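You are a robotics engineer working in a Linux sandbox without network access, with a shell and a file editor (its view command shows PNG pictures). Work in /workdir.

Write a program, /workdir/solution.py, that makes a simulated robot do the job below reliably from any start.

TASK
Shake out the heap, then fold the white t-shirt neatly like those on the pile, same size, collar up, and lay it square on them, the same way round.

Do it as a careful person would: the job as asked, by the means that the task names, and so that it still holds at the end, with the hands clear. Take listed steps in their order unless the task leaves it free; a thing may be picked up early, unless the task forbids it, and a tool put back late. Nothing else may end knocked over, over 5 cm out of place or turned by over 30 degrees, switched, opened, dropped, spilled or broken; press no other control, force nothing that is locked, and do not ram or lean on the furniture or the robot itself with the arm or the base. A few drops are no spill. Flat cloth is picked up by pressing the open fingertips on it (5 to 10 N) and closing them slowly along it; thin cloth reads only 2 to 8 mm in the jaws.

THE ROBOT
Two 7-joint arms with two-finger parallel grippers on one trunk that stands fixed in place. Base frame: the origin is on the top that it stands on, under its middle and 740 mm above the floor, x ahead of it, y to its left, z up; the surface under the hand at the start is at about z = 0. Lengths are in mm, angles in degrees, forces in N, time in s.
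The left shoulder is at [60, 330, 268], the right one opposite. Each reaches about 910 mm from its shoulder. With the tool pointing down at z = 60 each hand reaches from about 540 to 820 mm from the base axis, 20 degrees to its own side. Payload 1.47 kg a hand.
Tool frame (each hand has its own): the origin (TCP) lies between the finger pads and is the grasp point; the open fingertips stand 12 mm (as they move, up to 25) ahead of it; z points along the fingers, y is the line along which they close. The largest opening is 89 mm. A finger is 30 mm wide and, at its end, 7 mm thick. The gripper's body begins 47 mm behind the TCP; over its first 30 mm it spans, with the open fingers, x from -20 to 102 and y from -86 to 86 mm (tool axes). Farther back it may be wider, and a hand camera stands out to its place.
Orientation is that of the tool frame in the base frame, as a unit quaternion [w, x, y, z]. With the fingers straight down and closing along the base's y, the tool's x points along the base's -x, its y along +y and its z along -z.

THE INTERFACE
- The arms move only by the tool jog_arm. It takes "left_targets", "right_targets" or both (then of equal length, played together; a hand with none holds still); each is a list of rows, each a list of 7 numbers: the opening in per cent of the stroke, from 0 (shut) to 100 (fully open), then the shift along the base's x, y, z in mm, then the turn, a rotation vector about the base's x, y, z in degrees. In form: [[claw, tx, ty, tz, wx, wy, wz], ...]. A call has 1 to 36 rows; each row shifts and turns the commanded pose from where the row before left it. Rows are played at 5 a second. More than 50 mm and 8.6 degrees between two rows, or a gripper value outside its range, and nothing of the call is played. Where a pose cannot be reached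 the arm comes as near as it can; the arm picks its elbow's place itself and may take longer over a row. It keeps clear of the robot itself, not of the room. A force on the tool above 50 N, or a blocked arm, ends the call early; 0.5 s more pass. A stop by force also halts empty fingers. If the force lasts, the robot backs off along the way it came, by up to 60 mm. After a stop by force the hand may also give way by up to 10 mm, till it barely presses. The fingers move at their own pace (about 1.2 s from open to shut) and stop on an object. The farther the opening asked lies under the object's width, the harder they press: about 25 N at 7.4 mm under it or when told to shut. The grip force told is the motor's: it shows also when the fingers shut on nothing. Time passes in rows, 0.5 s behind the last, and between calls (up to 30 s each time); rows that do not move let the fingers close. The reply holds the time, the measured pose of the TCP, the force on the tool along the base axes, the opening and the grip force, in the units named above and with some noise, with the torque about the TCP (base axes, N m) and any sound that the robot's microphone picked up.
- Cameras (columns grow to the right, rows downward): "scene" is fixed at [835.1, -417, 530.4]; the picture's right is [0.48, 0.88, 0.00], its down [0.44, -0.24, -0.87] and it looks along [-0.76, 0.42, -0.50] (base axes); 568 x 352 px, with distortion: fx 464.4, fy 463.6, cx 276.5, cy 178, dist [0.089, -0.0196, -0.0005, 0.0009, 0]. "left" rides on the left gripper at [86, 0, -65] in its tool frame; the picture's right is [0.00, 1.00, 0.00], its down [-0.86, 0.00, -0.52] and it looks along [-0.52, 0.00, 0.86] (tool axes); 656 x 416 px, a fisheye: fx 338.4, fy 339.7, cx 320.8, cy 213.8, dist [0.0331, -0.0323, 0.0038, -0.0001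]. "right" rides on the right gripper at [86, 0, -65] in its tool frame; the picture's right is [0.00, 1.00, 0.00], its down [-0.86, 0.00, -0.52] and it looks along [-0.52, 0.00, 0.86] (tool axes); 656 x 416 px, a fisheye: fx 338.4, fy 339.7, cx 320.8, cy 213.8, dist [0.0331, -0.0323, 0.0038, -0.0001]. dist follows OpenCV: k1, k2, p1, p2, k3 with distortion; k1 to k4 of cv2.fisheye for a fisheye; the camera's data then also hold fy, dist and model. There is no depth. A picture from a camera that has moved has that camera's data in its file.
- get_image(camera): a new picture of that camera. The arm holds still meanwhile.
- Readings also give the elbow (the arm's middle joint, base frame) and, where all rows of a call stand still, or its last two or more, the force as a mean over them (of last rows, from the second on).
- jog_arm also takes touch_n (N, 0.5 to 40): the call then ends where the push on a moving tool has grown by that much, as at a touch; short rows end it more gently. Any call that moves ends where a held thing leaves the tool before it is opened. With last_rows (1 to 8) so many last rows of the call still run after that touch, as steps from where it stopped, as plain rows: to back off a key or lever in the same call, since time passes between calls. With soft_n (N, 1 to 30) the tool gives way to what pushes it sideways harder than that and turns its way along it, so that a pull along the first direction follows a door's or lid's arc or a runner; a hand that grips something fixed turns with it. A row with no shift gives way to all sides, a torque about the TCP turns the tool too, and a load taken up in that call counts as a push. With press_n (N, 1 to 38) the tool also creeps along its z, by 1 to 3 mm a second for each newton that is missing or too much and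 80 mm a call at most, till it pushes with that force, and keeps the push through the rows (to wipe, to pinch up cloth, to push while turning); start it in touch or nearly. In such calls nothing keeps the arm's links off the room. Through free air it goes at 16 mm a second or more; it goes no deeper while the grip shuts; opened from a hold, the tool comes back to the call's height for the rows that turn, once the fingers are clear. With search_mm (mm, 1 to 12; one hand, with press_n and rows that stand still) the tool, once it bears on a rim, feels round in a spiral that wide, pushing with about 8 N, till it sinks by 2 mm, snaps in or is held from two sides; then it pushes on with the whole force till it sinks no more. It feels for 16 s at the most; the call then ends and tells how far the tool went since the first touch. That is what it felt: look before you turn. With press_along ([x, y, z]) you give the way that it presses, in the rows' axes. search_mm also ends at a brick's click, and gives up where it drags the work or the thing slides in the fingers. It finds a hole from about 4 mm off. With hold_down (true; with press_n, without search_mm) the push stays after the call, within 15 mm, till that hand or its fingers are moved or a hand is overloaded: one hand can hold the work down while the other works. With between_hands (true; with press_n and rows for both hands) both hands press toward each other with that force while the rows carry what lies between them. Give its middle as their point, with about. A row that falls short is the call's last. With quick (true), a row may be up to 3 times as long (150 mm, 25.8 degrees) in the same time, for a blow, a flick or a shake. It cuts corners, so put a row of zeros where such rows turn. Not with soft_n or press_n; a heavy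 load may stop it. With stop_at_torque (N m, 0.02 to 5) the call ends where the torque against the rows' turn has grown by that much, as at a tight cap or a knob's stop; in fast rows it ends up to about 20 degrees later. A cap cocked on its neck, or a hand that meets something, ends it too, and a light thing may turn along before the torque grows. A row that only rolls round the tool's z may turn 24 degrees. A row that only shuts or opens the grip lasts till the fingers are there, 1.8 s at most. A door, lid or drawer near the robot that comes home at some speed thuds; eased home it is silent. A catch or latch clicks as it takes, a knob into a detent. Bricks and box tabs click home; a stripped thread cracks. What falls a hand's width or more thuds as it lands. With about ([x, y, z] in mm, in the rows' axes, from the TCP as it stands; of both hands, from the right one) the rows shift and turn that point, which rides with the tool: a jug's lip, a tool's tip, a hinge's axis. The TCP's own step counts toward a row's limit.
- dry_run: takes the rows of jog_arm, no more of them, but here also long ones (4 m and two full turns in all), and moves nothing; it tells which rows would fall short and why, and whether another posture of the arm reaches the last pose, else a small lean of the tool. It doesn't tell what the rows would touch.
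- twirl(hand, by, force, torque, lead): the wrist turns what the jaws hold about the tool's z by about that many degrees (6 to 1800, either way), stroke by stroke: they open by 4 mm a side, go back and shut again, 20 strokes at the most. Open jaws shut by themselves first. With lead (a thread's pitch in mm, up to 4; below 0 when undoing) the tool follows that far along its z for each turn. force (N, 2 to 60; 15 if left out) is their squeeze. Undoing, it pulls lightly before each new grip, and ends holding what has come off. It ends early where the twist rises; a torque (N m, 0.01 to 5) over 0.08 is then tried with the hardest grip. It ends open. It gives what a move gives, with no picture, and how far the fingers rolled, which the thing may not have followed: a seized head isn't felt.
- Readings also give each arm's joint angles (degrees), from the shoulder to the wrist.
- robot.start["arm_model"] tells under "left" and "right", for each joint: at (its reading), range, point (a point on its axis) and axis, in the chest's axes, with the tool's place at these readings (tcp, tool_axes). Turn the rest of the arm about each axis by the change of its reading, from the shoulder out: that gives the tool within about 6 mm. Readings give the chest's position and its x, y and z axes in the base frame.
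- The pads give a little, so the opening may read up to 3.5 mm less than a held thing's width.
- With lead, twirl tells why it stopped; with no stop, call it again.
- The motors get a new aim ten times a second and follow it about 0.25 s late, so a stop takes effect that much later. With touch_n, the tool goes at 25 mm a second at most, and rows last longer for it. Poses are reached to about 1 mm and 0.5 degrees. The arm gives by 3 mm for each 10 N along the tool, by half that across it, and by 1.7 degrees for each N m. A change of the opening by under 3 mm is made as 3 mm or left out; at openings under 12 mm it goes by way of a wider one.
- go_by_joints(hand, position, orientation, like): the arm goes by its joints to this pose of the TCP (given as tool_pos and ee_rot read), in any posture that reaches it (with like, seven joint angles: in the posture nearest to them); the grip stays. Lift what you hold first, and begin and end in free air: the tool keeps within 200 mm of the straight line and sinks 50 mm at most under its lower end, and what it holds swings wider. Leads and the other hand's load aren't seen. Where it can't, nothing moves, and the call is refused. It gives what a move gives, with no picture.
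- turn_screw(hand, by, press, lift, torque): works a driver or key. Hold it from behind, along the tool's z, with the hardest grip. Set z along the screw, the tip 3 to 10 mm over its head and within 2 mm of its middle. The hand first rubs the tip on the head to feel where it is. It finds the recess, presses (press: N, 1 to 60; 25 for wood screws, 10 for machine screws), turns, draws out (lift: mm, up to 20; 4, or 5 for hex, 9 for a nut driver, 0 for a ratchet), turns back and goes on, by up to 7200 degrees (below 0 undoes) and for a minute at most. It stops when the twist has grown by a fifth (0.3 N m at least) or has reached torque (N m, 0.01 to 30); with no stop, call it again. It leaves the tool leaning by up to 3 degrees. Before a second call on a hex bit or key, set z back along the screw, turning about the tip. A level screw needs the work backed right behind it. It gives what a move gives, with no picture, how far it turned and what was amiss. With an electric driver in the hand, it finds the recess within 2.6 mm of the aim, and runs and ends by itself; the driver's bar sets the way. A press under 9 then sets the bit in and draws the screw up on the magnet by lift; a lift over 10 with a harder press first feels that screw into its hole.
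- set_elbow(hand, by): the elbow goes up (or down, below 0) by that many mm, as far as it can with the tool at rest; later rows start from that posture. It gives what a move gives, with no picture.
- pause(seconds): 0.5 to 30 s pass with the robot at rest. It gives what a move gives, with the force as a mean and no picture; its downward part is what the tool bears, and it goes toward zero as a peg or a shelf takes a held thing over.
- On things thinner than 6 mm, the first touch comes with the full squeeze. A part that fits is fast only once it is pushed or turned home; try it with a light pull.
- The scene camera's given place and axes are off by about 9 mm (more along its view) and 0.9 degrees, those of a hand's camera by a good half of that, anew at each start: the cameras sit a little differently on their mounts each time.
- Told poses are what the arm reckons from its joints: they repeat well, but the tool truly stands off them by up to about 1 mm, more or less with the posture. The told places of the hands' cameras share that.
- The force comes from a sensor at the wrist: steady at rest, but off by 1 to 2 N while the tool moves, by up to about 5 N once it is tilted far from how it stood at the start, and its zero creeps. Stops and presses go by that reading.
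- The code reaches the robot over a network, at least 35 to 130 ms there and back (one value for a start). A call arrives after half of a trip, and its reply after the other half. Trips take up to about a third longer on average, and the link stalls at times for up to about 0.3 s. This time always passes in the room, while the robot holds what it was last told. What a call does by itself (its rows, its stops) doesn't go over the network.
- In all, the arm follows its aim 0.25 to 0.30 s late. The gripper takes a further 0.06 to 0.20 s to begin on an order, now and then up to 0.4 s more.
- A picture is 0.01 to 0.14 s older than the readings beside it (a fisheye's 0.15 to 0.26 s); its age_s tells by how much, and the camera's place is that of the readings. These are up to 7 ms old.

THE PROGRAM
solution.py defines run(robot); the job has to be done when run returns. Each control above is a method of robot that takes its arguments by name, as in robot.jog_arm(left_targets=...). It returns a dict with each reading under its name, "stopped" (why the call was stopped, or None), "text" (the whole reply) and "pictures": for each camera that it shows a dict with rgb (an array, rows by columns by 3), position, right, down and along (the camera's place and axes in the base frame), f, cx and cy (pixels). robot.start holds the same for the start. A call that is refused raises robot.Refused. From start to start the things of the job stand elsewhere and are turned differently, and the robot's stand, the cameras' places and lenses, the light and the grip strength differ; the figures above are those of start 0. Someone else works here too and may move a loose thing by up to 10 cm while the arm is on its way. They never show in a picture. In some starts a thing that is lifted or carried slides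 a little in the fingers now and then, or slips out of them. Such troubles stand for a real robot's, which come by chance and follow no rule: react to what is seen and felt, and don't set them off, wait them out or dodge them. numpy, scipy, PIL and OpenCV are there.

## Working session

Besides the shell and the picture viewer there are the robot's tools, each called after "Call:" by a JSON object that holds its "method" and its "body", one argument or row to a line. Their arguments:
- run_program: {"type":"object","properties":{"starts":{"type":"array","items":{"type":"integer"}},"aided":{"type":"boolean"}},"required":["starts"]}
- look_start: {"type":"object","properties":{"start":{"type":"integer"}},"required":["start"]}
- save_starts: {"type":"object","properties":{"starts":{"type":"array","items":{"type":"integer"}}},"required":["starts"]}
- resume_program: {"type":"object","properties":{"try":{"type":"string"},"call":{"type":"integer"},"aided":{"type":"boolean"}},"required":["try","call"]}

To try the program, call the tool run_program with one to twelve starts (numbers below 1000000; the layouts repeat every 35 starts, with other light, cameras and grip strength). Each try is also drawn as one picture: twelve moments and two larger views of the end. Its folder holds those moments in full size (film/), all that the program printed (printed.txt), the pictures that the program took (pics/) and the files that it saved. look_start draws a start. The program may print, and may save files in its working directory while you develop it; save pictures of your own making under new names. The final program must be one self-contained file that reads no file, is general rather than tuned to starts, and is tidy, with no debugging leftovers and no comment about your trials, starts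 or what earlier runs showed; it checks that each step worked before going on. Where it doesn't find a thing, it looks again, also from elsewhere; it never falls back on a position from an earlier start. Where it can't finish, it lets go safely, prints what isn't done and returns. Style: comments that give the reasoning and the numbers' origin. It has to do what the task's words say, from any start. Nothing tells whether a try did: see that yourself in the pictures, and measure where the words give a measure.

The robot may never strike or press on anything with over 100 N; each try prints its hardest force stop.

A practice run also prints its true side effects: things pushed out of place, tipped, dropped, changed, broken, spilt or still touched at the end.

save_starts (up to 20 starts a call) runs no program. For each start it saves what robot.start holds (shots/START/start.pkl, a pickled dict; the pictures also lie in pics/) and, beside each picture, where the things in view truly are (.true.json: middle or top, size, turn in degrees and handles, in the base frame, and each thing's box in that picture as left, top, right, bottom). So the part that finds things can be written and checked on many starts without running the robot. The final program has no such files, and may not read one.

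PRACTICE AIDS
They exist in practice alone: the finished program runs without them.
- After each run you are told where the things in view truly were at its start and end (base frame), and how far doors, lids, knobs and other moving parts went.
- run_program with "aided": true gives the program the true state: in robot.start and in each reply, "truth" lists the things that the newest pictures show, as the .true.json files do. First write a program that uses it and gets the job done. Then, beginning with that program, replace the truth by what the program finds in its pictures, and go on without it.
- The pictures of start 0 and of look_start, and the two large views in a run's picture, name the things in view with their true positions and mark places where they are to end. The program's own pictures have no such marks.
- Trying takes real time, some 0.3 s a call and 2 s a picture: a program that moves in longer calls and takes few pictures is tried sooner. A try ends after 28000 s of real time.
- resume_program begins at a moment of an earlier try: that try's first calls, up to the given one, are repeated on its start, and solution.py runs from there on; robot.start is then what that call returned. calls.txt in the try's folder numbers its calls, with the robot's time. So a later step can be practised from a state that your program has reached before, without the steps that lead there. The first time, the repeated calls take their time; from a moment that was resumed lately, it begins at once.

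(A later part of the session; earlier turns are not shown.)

```bash
cd /workdir && ls -la . src dev runs 2>/dev/null | head -120 && wc -l src/*.py dev/*.py
```

```text
.:
total 96
drwxr-xr-x 10 agent agent  4096 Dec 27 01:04 .
drwxr-xr-x 22 root  root   4096 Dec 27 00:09 ..
drwxr-xr-x  2 agent agent  4096 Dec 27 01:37 __pycache__
drwxr-xr-x  2 agent agent  4096 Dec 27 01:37 dev
drwxr-xr-x  2 agent agent  4096 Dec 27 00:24 out
drwxr-xr-x  2 agent agent  4096 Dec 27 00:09 pics
drwxr-xr-x 51 agent agent  4096 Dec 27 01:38 runs
drwxr-xr-x 40 agent agent  4096 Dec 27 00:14 shots
-rw-r--r--  1 agent agent 53098 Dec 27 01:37 solution.py
drwxr-xr-x  2 agent agent  4096 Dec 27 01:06 src
drwxr-xr-x  3 agent agent  4096 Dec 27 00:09 start0

dev:
total 132
drwxr-xr-x  2 agent agent 4096 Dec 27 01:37 .
drwxr-xr-x 10 agent agent 4096 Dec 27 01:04 ..
-rw-r--r--  1 agent agent 1789 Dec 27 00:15 cam.py
-rw-r--r--  1 agent agent 2741 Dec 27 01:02 design.py
-rw-r--r--  1 agent agent  605 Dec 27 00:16 e1.py
-rw-r--r--  1 agent agent  460 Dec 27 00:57 e10.py
-rw-r--r--  1 agent agent  373 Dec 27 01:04 e11.py
-rw-r--r--  1 agent agent 5736 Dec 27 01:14 e12.py
-rw-r--r--  1 agent agent 1180 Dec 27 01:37 e13.py
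-rw-r--r--  1 agent agent 1199 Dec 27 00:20 e2.py
-rw-r--r--  1 agent agent 1973 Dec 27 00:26 e3.py
-rw-r--r--  1 agent agent 1673 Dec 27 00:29 e4.py
-rw-r--r--  1 agent agent  275 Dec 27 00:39 e5.py
-rw-r--r--  1 agent agent 2474 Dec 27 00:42 e6.py
-rw-r--r--  1 agent agent 1293 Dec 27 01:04 fake.py
-rw-r--r--  1 agent agent 1225 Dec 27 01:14 feas.py
-rw-r--r--  1 agent agent 1402 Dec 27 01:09 feas2.py
-rw-r--r--  1 agent agent  597 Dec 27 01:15 ids.py
-rw-r--r--  1 agent agent 1159 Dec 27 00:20 kin.py
-rw-r--r--  1 agent agent 3913 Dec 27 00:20 lib0.py
-rw-r--r--  1 agent agent 5236 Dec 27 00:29 lib1.py
-rw-r--r--  1 agent agent 1969 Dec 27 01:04 logp.py
-rwxr-xr-x  1 agent agent  102 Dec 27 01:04 mk.sh
-rw-r--r--  1 agent agent 2486 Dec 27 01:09 off.py
-rw-r--r--  1 agent agent  641 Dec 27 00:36 ov.py
-rw-r--r--  1 agent agent  705 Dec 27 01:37 res.py
-rw-r--r--  1 agent agent 1263 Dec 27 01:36 row.py
-rw-r--r--  1 agent agent  579 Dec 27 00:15 sheet.py
-rw-r--r--  1 agent agent  906 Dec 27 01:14 t1.py
-rw-r--r--  1 agent agent 1010 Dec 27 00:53 tk.py
-rw-r--r--  1 agent agent 3758 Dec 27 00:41 vis1.py

runs:
total 204
drwxr-xr-x 51 agent agent 4096 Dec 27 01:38 .
drwxr-xr-x 10 agent agent 4096 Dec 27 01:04 ..
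drwxr-xr-x  3 agent agent 4096 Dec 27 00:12 002_start1
drwxr-xr-x  4 agent agent 4096 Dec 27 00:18 004_start10
drwxr-xr-x  4 agent agent 4096 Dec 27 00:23 005_start10
drwxr-xr-x  4 agent agent 4096 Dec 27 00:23 005_start11
drwxr-xr-x  4 agent agent 4096 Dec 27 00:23 005_start19
drwxr-xr-x  4 agent agent 4096 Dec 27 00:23 005_start35
drwxr-xr-x  4 agent agent 4096 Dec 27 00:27 006_start10
drwxr-xr-x  4 agent agent 4096 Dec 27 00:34 007_start10
drwxr-xr-x  4 agent agent 4096 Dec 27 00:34 007_start11
drwxr-xr-x  4 agent agent 4096 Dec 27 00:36 007_start19
drwxr-xr-x  4 agent agent 4096 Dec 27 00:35 007_start35
drwxr-xr-x  4 agent agent 4096 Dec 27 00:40 008_start0
drwxr-xr-x  4 agent agent 4096 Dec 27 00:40 008_start16
drwxr-xr-x  4 agent agent 4096 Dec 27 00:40 008_start22
drwxr-xr-x  4 agent agent 4096 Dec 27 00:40 008_start23
drwxr-xr-x  4 agent agent 4096 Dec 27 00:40 008_start27
drwxr-xr-x  4 agent agent 4096 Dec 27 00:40 008_start28
drwxr-xr-x  4 agent agent 4096 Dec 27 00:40 008_start30
drwxr-xr-x  4 agent agent 4096 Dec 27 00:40 008_start33
drwxr-xr-x  4 agent agent 4096 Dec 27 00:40 008_start4
drwxr-xr-x  4 agent agent 4096 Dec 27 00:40 008_start6
drwxr-xr-x  4 agent agent 4096 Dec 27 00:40 008_start7
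drwxr-xr-x  4 agent agent 4096 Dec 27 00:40 008_start8
drwxr-xr-x  4 agent agent 4096 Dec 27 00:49 009_start11
drwxr-xr-x  4 agent agent 4096 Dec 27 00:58 010_start0
drwxr-xr-x  4 agent agent 4096 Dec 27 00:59 010_start1
drwxr-xr-x  4 agent agent 4096 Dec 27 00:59 010_start10
drwxr-xr-x  4 agent agent 4096 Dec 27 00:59 010_start2
drwxr-xr-x  4 agent agent 4096 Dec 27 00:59 010_start22
drwxr-xr-x  4 agent agent 4096 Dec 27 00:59 010_start27
drwxr-xr-x  4 agent agent 4096 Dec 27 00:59 010_start28
drwxr-xr-x  4 agent agent 4096 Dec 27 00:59 010_start30
drwxr-xr-x  4 agent agent 4096 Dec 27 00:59 010_start33
drwxr-xr-x  4 agent agent 4096 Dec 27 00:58 010_start4
drwxr-xr-x  4 agent agent 4096 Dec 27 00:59 010_start5
drwxr-xr-x  4 agent agent 4096 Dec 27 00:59 010_start6
drwxr-xr-x  4 agent agent 4096 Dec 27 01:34 011_start0
drwxr-xr-x  4 agent agent 4096 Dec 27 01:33 011_start1
drwxr-xr-x  4 agent agent 4096 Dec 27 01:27 011_start10
drwxr-xr-x  4 agent agent 4096 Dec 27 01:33 011_start11
drwxr-xr-x  4 agent agent 4096 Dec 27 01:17 011_start19
drwxr-xr-x  4 agent agent 4096 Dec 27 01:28 011_start2
drwxr-xr-x  4 agent agent 4096 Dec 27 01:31 011_start22
drwxr-xr-x  4 agent agent 4096 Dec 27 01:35 011_start33
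drwxr-xr-x  4 agent agent 4096 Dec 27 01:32 011_start35
drwxr-xr-x  4 agent agent 4096 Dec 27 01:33 011_start4
drwxr-xr-x  4 agent agent 4096 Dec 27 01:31 011_start6
drwxr-xr-x  4 agent agent 4096 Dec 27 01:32 011_start7
drwxr-xr-x  4 agent agent 4096 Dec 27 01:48 012_start33

src:
total 76
drwxr-xr-x  2 agent agent 4096 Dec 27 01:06 .
drwxr-xr-x 10 agent agent 4096 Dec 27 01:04 ..
-rw-r--r--  1 agent agent  894 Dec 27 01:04 10_base.py
-rw-r--r--  1 agent agent 7071 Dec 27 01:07 20_vision.py
-rw-r--r--  1 agent agent 8953 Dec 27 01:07 30_room.py
-rw-r--r--  1 agent agent 4600 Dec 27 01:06 35_cloth.py
-rw-r--r--  1 agent agent 6186 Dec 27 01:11 40_model.py
-rw-r--r--  1 agent agent 9662 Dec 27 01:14 45_plans.py
-rw-r--r--  1 agent agent 3295 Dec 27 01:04 50_arms.py
-rw-r--r--  1 agent agent 8583 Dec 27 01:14 70_job.py
   41 src/10_base.py
  146 src/20_vision.py
  176 src/30_room.py
   87 src/35_cloth.py
  118 src/40_model.py
  195 src/45_plans.py
   79 src/50_arms.py
  170 src/70_job.py
   33 dev/cam.py
   43 dev/design.py
   17 dev/e1.py
    8 dev/e10.py
    5 dev/e11.py
   88 dev/e12.py
   16 dev/e13.py
   24 dev/e2.py
   27 dev/e3.py
   34 dev/e4.py
    6 dev/e5.py
   43 dev/e6.py
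   23 dev/fake.py
   21 dev/feas.py
   23 dev/feas2.py
    4 dev/ids.py
   24 dev/kin.py
   67 dev/lib0.py
   88 dev/lib1.py
   32 dev/logp.py
   43 dev/off.py
   12 dev/ov.py
   13 dev/res.py
   19 dev/row.py
   11 dev/sheet.py
   15 dev/t1.py
   15 dev/tk.py
   68 dev/vis1.py
 1834 total
```

```bash
cd /workdir && cat src/10_base.py src/20_vision.py
```

```text
from itertools import permutations, product

import cv2
import numpy as np
from scipy import ndimage as ndi
from scipy.optimize import least_squares
from scipy.spatial.transform import Rotation

HANDS = ("left", "right")
OTHER = {"left": "right", "right": "left"}


class Trouble(Exception):
    """A step did not work; the shirt may be in any state and has to be looked at again."""


class GiveUp(Exception):
    """The job cannot be finished."""


def way(angle):
    """Unit vector on the table for an angle in degrees."""
    a = np.radians(angle)
    return np.stack([np.cos(a), np.sin(a)], -1)


def angle_of(v):
    v = np.asarray(v)
    return np.degrees(np.arctan2(v[..., 1], v[..., 0]))


def wrap(angle, period=360):
    return (angle + period / 2) % period - period / 2


def norm(v):
    return np.linalg.norm(v, axis=-1)


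def unit(v):
    return v / (norm(v)[..., None] + 1e-9)


# ---------------------------------------------------------------- pictures, as maps of the table
CELL = 2.0          # mm; about one pixel of a hand camera from the viewing height
GRID = np.stack(np.meshgrid(np.arange(-200, 1050, CELL), np.arange(-900, 900, CELL), indexing="ij"), -1)
# The table right in front of the robot, where its colour is sampled.
MIDDLE = (np.abs(GRID[..., 0] - 330) < 220) & (np.abs(GRID[..., 1]) < 380)


def sample(layer, points):
    """A map's values at points on the table."""
    at = (np.asarray(points, float) - GRID[0, 0]) / CELL
    values = ndi.map_coordinates(layer, at.reshape(-1, 2).T, output=float, order=1, mode="nearest")
    return values.reshape(at.shape[:-1])


def painted(polygon):
    """The map that is true inside a polygon."""
    layer = np.zeros(GRID.shape[:2], np.uint8)
    corners = (np.asarray(polygon) - GRID[0, 0])[:, ::-1] / CELL
    return cv2.fillPoly(layer, [np.round(16 * corners).astype(np.int32)], 1, shift=4) > 0


def depth_in(mask):
    """Signed distance (mm) from a mask's edge, positive inside."""
    inside, outside = (cv2.distanceTransform(m.astype(np.uint8), cv2.DIST_L2, 5) for m in (mask, ~mask))
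    return CELL * (inside - outside - 0.5 * np.sign(inside - outside))


def opened(mask, radius):
    """The mask without what is narrower than a disc of this radius (mm)."""
    size = 2 * int(radius / CELL) + 1
    disc = cv2.getStructuringElement(cv2.MORPH_ELLIPSE, (size, size))
    return cv2.morphologyEx(mask.astype(np.uint8), cv2.MORPH_OPEN, disc) > 0


def patches(mask, least=0.0):
    """The connected parts of at least this area (mm²), the largest first."""
    count, labels, stats, _ = cv2.connectedComponentsWithStats(mask.astype(np.uint8))
    areas = stats[1:, cv2.CC_STAT_AREA] * CELL ** 2
    return [labels == k + 1 for k in np.argsort(-areas) if areas[k] >= least]


def outline(mask):
    """Points along the outer edge of a mask."""
    edges = cv2.findContours(mask.astype(np.uint8), cv2.RETR_EXTERNAL, cv2.CHAIN_APPROX_NONE)[0]
    return max(edges, key=len)[:, 0, ::-1] * CELL + GRID[0, 0]


def hull(points):
    return cv2.convexHull(np.asarray(points, np.float32))[:, 0].astype(float)


class Frame:
    """Axes on the table: v runs along `angle`, u to the left of it."""

    def __init__(self, origin, angle):
        self.origin, self.angle = np.asarray(origin, float), float(angle)
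        self.along, self.side = way(angle), way(angle + 90)

    def at(self, u, v):
        u, v = np.broadcast_arrays(u, v)
        return self.origin + u[..., None] * self.side + v[..., None] * self.along

    def of(self, points):
        offset = np.asarray(points) - self.origin
        return offset @ self.side, offset @ self.along


class Shot:
    """A hand camera's picture. `mount` corrects the camera's told place (mm) and axes (degrees)."""

    def __init__(self, picture, poses, hand, mount):
        self.picture, self.poses, self.hand = picture, poses, hand
        self.told_axes = np.array([picture["right"], picture["down"], picture["along"]], float)
        self.place, self.axes = self.camera(mount)
        self.clear = self.unhidden(poses)

    def camera(self, mount):
        turn = Rotation.from_rotvec(mount[3:], degrees=True).as_matrix()
        return self.picture["position"] + mount[:3] @ self.told_axes, turn @ self.told_axes

    def remounted(self, mount):
        return Shot(self.picture, self.poses, self.hand, mount)

    def pixels(self, points):
        """OpenCV's fisheye model."""
        p, k = self.picture, self.picture["dist"]
        local = (points - self.place) @ self.axes.T
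        off_axis = norm(local[..., :2]) + 1e-9
        t = np.minimum(np.arctan2(off_axis, local[..., 2]), 1.3)
        bent = t * np.polyval([k[3], k[2], k[1], k[0], 1], t * t)
        return local[..., :2] * (bent / off_axis)[..., None] * [p["f"], p["fy"]] + [p["cx"], p["cy"]]

    def unhidden(self, poses):
        """The pixels that show neither the lens's rim nor the robot, which is as white as the shirt."""
        p = self.picture
        rows, columns = np.indices(p["rgb"].shape[:2])
        clear = (np.hypot(columns - p["cx"], rows - p["cy"]) < p["f"]).astype(np.uint8)
        balls = [([0, 0, z], MAST_RADIUS) for z in range(0, 400, 30)]
        for hand in HANDS:
            balls += [([*SHOULDER[hand][:2], z], 64 + z / 10) for z in range(0, 300, 30)]
            arm = list(zip(arm_shape(hand, poses[hand][None])[0][0], BALL_RADII))
            balls += arm[:5] if hand == self.hand else arm
        tool = rotation(poses[self.hand])
        balls += [(poses[self.hand][:3] + tool.apply([0, side * (50 + 0.1 * back), 4 - back]), 17)
                  for side in (-1, 1) for back in range(0, 50, 8)]      # the open fingers
        for centre, radius in balls:
            centre = np.asarray(centre, float)
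            if unit(centre - self.place) @ self.axes[2] > 0.3:
                size = p["f"] * np.arcsin(min(1, radius / norm(centre - self.place)))
                cv2.circle(clear, self.pixels(centre).astype(int).tolist(), int(1.1 * size), 0, -1)
        return clear

    def from_above(self, height):
        """Log colour of the plane at this height, and where that plane is in view."""
        points = np.concatenate([GRID, np.full(GRID.shape[:2] + (1,), height)], -1)
        at = self.pixels(points).astype(np.float32)
        colour = cv2.remap(self.picture["rgb"], at, None, cv2.INTER_CUBIC).astype(np.float32)
        seen = cv2.remap(self.clear, at, None, cv2.INTER_NEAREST) > 0
        return np.log(cv2.GaussianBlur(colour, (0, 0), 0.7) + 4), seen


class Map:
    """A shot seen from above, its colours taken relative to the bare table's.

    That cancels exposure, colour cast and the fall of the light, which differ between cameras."""

    def __init__(self, shot, height, table=MIDDLE):
        self.shot, self.height = shot, height
        colour, self.seen = shot.from_above(height)
        x, y = (GRID[..., 0] - 350) / 400, GRID[..., 1] / 500
        terms = np.stack([np.ones_like(x), x, y, x * x, x * y, y * y], -1)
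        used = (table & self.seen)[::4, ::4]
        known, values = terms[::4, ::4][used], colour[::4, ::4][used]
        # The table is darker than the shirts, so the fit starts from the darker samples.
        level, tint = values.mean(1), values[:, 0] - values[:, 2]
        low, high = np.percentile(level, [8, 45])
        bare = (level > low) & (level < high) & (np.abs(tint - np.median(tint)) < 0.1)
        for tolerance, order in ((0.2, 1), (0.15, 3), (0.12, 3), (0.1, 6), (0.09, 6), (0.08, 6)):
            fit = np.linalg.lstsq(known[bare, :order], values[bare], rcond=None)[0]
            bare = (np.abs(values - known[:, :order] @ fit) < tolerance).all(1)
        relative = colour - terms @ fit
        self.light = relative.min(-1)                       # table 0, grey shirt 0.3, white shirt 0.6
        self.warmth = relative[..., 0] - relative[..., 2]   # print -0.6, basket -0.45, wall 0.2, floor 0.43
        self.blue = self.seen & (self.warmth < -0.3)
```

```bash
cd /workdir && cat src/30_room.py src/35_cloth.py
```

```text
# ---------------------------------------------------------------- the table and what stands on it
PILE_TOP = 40.0     # two folded shirts; the cameras' fit and a touch before laying refine it


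def table_outline(shots):
    """The table is the even, colourless ground; wall and floor are both warmer in tint."""
    found = np.zeros_like(MIDDLE)
    for shot in shots:
        table = MIDDLE
        for _ in range(2):      # the second pass takes the table's colour from all of it
            view = Map(shot, 0, table)
            even = np.abs(cv2.GaussianBlur(view.warmth, (0, 0), 2)) < 0.085
            parts = patches(opened(view.seen & even & (np.abs(view.light) < 0.3), 14))
            if not parts:
                raise Trouble("the table is not to be seen")
            table = max(parts, key=lambda part: (part & MIDDLE).sum())
        found |= table
    return cv2.approxPolyDP(hull(GRID[found]).astype(np.float32), 8, True)[:, 0].astype(float)


class Pile:
    """The top shirt of the pile: its frame lies at its middle, with v toward the collar."""

    def __init__(self, frame, width, length, ink):
        self.frame, self.width, self.length, self.ink = frame, width, length, ink

    def corners(self, margin=0.0):
        return self.frame.at(np.array([-1, 1, 1, -1]) * (self.width / 2 + margin),
                             np.array([-1, -1, 1, 1]) * (self.length / 2 + margin))


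def print_dots(shot, near):
    """Middles of the dots of the pile's print, which is expected about `near`."""
    colour, seen = shot.from_above(PILE_TOP)
    area = norm(GRID - near) < 85
    if seen[area].mean() < 0.6:
        return np.zeros((0, 2))
    blueness = colour[..., 2] - colour[..., 0]
    blueness -= np.median(blueness[area & seen])
    dots = []
    for dot in patches((blueness > 0.22) & area & seen, 30):
        wider = ndi.binary_dilation(dot, iterations=2)
        if (area & seen)[wider].all():          # a dot that is cut off has no true middle
            weight = np.maximum(blueness - 0.1, 0) * wider
            dots.append(np.tensordot(weight, GRID, 2) / weight.sum())
    return np.reshape(dots, (-1, 2))


def find_pile(view, table):
    """An evenly grey rectangle with a blue print; the print lies toward the folded end."""
    inked = ndi.binary_dilation(view.blue, iterations=3)
    for dot in patches(view.blue & table, 200):
        if dot.sum() * CELL ** 2 > 2500:        # that is the basket
            continue
        around = (norm(GRID - GRID[dot].mean(0)) < 60) & view.seen & ~inked
        if around.sum() < 1000:
            continue
        low, level, high = np.percentile(view.light[around], [20, 50, 80])
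        if level < 0.12 or high - low > 0.15:   # bare table, or the folds of the heap
            continue
        cloth = view.seen & (view.light > level / 2) & (view.light < level + 0.2)
        cloth = ndi.binary_closing(cloth | (inked & (norm(GRID - GRID[dot].mean(0)) < 70)), iterations=3)
        for top in patches(opened(ndi.binary_fill_holes(cloth), 14), 30000):
            _, sides, turn = cv2.minAreaRect(outline(top).astype(np.float32))
            if not (top & dot).any() or top.sum() * CELL ** 2 < 0.85 * sides[0] * sides[1]:
                continue
            middle, ink = GRID[top].mean(0), GRID[top & view.blue].mean(0)
            to_collar = angle_of(middle - ink)
            frame, width, length = squared(top, Frame(middle, to_collar + wrap(turn - to_collar, 90)))
            if max(width, length) < 330:
                return Pile(frame, width, length, ink)
    return None


def extent(mask, frame, stations, across=True):
    """Where the mask begins and ends, along u at these v (or along v at these u)."""
    run = np.arange(-600, 600.0)
    grid = (run[None], np.asarray(stations, float)[:, None])
    inside = sample(mask, frame.at(*(grid if across else grid[::-1]))) > 0.5
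    met = np.where(inside.any(1), 0, np.nan)
    return met + run[inside.argmax(1)], met + run[::-1][inside[:, ::-1].argmax(1)]


def squared(mask, frame, reach=70):
    """Centres a frame on a roughly rectangular mask and turns it to its long sides."""
    stations = np.arange(-reach, reach + 1, 5.0)
    for _ in range(2):
        middle = np.mean(extent(mask, frame, stations), 0)
        met = np.isfinite(middle)
        slope, shift = np.polyfit(stations[met], middle[met], 1)
        start, end = (np.nanmedian(k) for k in extent(mask, frame, stations, across=False))
        frame = Frame(frame.at(shift, (start + end) / 2), frame.angle + np.degrees(np.arctan(slope)))
    left, right = extent(mask, frame, stations)
    return frame, np.nanmedian(right - left), end - start


def camera_mount(sightings):
    """Fits a hand camera's true place to its sightings of the print's dots, [(shot, dots)].

    The told place is off by some 5 mm and 0.5 degrees, which makes 12 mm on the table. With
    the true one, the dots come out at the same points from wherever they are seen. Gives None
    if they don't, as when the pile was moved meanwhile."""
    first = sightings[0][1]
    start = np.column_stack([first, np.full(len(first), PILE_TOP)])
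    rays = []
    for shot, dots in sightings:
        shifted = dots - dots.mean(0) + first.mean(0)
        matched = dots[norm(first[:, None] - shifted).argmin(1)]
        rays.append(unit((np.column_stack([matched, start[:, 2]]) - shot.place) @ shot.axes.T))

    def misfit(values):
        mount, rise, shifts = values[:6], values[6], values[7:].reshape(-1, 2)
        points = start + np.column_stack([shifts, np.full(len(start), rise)])
        errors = [mount / [5, 5, 5, 0.5, 0.5, 0.5], [rise / 10]]
        for (shot, _), ray in zip(sightings, rays):
            place, axes = shot.camera(mount)
            errors.append((unit((points - place) @ axes.T) - ray).ravel() / 0.002)  # 0.7 pixels
        return np.concatenate(errors)

    fit = least_squares(misfit, np.zeros(7 + first.size))
    FITS.append(fit)
    return fit.x[:6] if np.abs(fit.fun).max() < 4 else None


FITS = []


class Room:
    """The table, the walls at its edges, the basket and the pile."""

    def __init__(self, shots):
        corners = table_outline(shots)
        self.table = painted(corners)
        self.on_table = depth_in(self.table)
        views = [Map(shot, 0, self.table) for shot in shots]
        self.walls = [wall for a, b in zip(corners, np.roll(corners, -1, 0))
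                      for wall in self.wall_at(a, b, corners.mean(0), views)]
        # The basket's rim is displaced outward in these maps, so its patch covers all of it.
        basket = np.zeros_like(self.table)
        for view in views:
            for patch in patches(opened(view.blue & (self.on_table > -40), 10), 5000):
                basket |= painted(hull(GRID[patch]))
        self.off_basket = -depth_in(basket) if basket.any() else np.full(basket.shape, 999.0)
        self.pile = self.off_pile = self.off_tall = self.free = self.workable = None

    @staticmethod
    def wall_at(a, b, middle, views):
        """A long edge of the table counts as a wall unless the wooden floor shows beyond it."""
        outward = way(angle_of(b - a) + 90)
        outward *= np.sign((a - middle) @ outward)
        if norm(b - a) < 250 or max(SHOULDER[hand][:2] @ outward for hand in HANDS) > a @ outward - 150:
            return []           # beside the robot the outline follows what its arms hide
        beyond = np.linspace(a, b, 40)[:, None] + np.arange(20, 90, 10)[:, None] * outward
        seen = sum(sample(view.seen, beyond).sum() for view in views)
        floor = sum(sample(view.seen & (view.warmth > 0.31), beyond).sum() for view in views)
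        return [(outward, a @ outward)] if floor < 0.25 * seen else []

    def set_pile(self, pile):
        """Notes the pile, and with it how much room there is (mm) at each point of the table."""
        self.pile = pile
        self.off_pile = -depth_in(painted(pile.corners(8)))
        reach = [norm(GRID - SHOULDER[hand][:2]) for hand in HANDS]
        self.off_tall = np.minimum.reduce([reach[0] - 65, reach[1] - 65, norm(GRID) - MAST_RADIUS,
                                           self.gap(GRID, 0 * reach[0])])
        # Where cloth may lie: a little of it may reach past an open edge.
        self.free = np.minimum.reduce([self.on_table + 45, self.off_pile, self.off_tall])
        # Where it can be pinched: an upright hand needs 70 mm round it and reaches 715 mm.
        self.workable = np.minimum.reduce([self.on_table - 5, self.off_pile - 15, self.off_tall - 70,
                                           715 - np.minimum(*reach), GRID[..., 0] - 60])

    def gap(self, flat, height):
        """Distance of points from the walls and the basket (100 mm high)."""
        basket = np.hypot(np.maximum(sample(self.off_basket, flat), 0), np.maximum(height - 100, 0))
        return np.minimum.reduce([basket] + [offset - flat @ outward for outward, offset in self.walls])


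# ---------------------------------------------------------------- the white shirt
# One half of the spread shirt, u across it and v from the hem toward the collar, as measured
# in pictures: hem corner, armpit, the two ends of the cuff, shoulder, neck.
HALF_SHIRT = np.array([[164, 0], [164, 310], [205, 292], [243, 380], [160, 430], [55, 460]], float)
SHIRT = np.vstack([HALF_SHIRT, HALF_SHIRT[::-1] * [-1, 1]])
HALF_BODY, SHIRT_LENGTH = 164.0, 460.0


class Cloth:
    """The white shirt's outline on the table."""

    def __init__(self, view, room):
        self.view = view
        pile, camera = room.pile.corners(8), view.shot.place
        behind = camera[:2] + (pile - camera[:2]) * (camera[2] - view.height) / (camera[2] - PILE_TOP)
        allowed = view.seen & (room.on_table > -30) & (room.off_tall > 0) & ~painted(hull([*pile, *behind]))
        white = opened(allowed & (view.light > 0.22) & (view.warmth < 0.25), 3)
        parts = patches(ndi.binary_closing(white | (view.blue & allowed), iterations=3), 6000)
        if not parts:
            raise Trouble("the white shirt is not to be seen")
        self.mask = ndi.binary_fill_holes(parts[0])
        self.points, self.edge = GRID[self.mask], outline(self.mask)
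        self.middle, self.area = self.points.mean(0), len(self.points) * CELL ** 2
        self.depth = depth_in(self.mask)
        self.ink = GRID[view.blue & (self.depth > 2)]

    def outward(self, point):
        """The direction in which the outline points at one of its points."""
        return angle_of(point - self.points[norm(self.points - point) < 55].mean(0))

    def farthest(self, direction):
        """The outline's outermost point in a direction; of a blunt end, its middle."""
        reach = self.edge @ way(direction)
        close = self.edge[(reach > reach.max() - 4) & (norm(self.edge - self.edge[reach.argmax()]) < 50)]
        return self.edge[norm(self.edge - close.mean(0)).argmin()]

    def tips(self):
        """The parts that stick out, the most pointed and farthest out first."""
        found = []
        for point in (self.farthest(direction) for direction in range(0, 360, 15)):
            filled = (norm(self.points - point) < 55).sum() * CELL ** 2 / (np.pi * 55 ** 2)
            # On the side turned from the camera, a heap's top is seen beyond its foot.
            averted = max(0, (point - self.view.shot.place[:2]) @ way(self.outward(point)))
            found.append((norm(point - self.middle) - 200 * filled - 0.1 * averted, point))
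        tips = []
        for _, point in sorted(found, key=lambda item: -item[0]):
            if all(norm(point - other) > 45 for other in tips):
                tips.append(point)
        return tips

    def spot(self, tip, inset=14.0):
        """Where and along which direction to pinch a tip."""
        direction = self.outward(tip)
        return tip - inset * way(direction), direction


def find_hem(cloth):
    """The end of the cloth that looks most like the hem: a straight edge and two square sides.

    Gives its frame (origin at the hem's middle, v into the shirt), half its width and the
    share of those three edges that the outline follows."""
    across, up = np.arange(-150, 151, 15.0), np.arange(15, 211, 15.0)

    def edges(half, inset):
        u = np.concatenate([across * half / HALF_BODY, 0 * up + half - inset, 0 * up - half + inset])
        return u, np.concatenate([0 * across + inset, up, up])

    def misfit(values):
        return sample(cloth.depth, Frame(values[:2], values[2]).at(*edges(values[3], 0)))

    guesses = []
    shifts = np.stack(np.meshgrid(np.arange(-96, 97, 12.0), np.arange(-6, 80, 12.0)), -1).reshape(-1, 2)
    for angle in range(0, 360, 5):
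        frame = Frame(cloth.middle, angle)
        origins = frame.at(shifts[:, 0], frame.of(cloth.edge)[1].min() + shifts[:, 1])
        off = sample(cloth.depth, origins[:, None] + Frame([0, 0], angle).at(*edges(HALF_BODY, 0)))
        cost = np.minimum(np.abs(off), 30).mean(1)
        guesses.append((cost.min(), angle, origins[cost.argmin()]))
    found = []
    for _, angle, origin in sorted(guesses, key=lambda guess: guess[0]):
        if len(found) < 4 and all(abs(wrap(angle - other.angle)) > 40 for other, _, _ in found):
            fit = least_squares(lambda x: np.append(misfit(x), (x[3] - HALF_BODY) / 2),
                                [*origin, angle, HALF_BODY], loss="cauchy", f_scale=6, diff_step=None).x
            found.append((Frame(fit[:2], fit[2]), fit[3], np.mean(np.exp(-(misfit(fit) / 14) ** 2))))
    return sorted(found, key=lambda hem: -hem[2])
```

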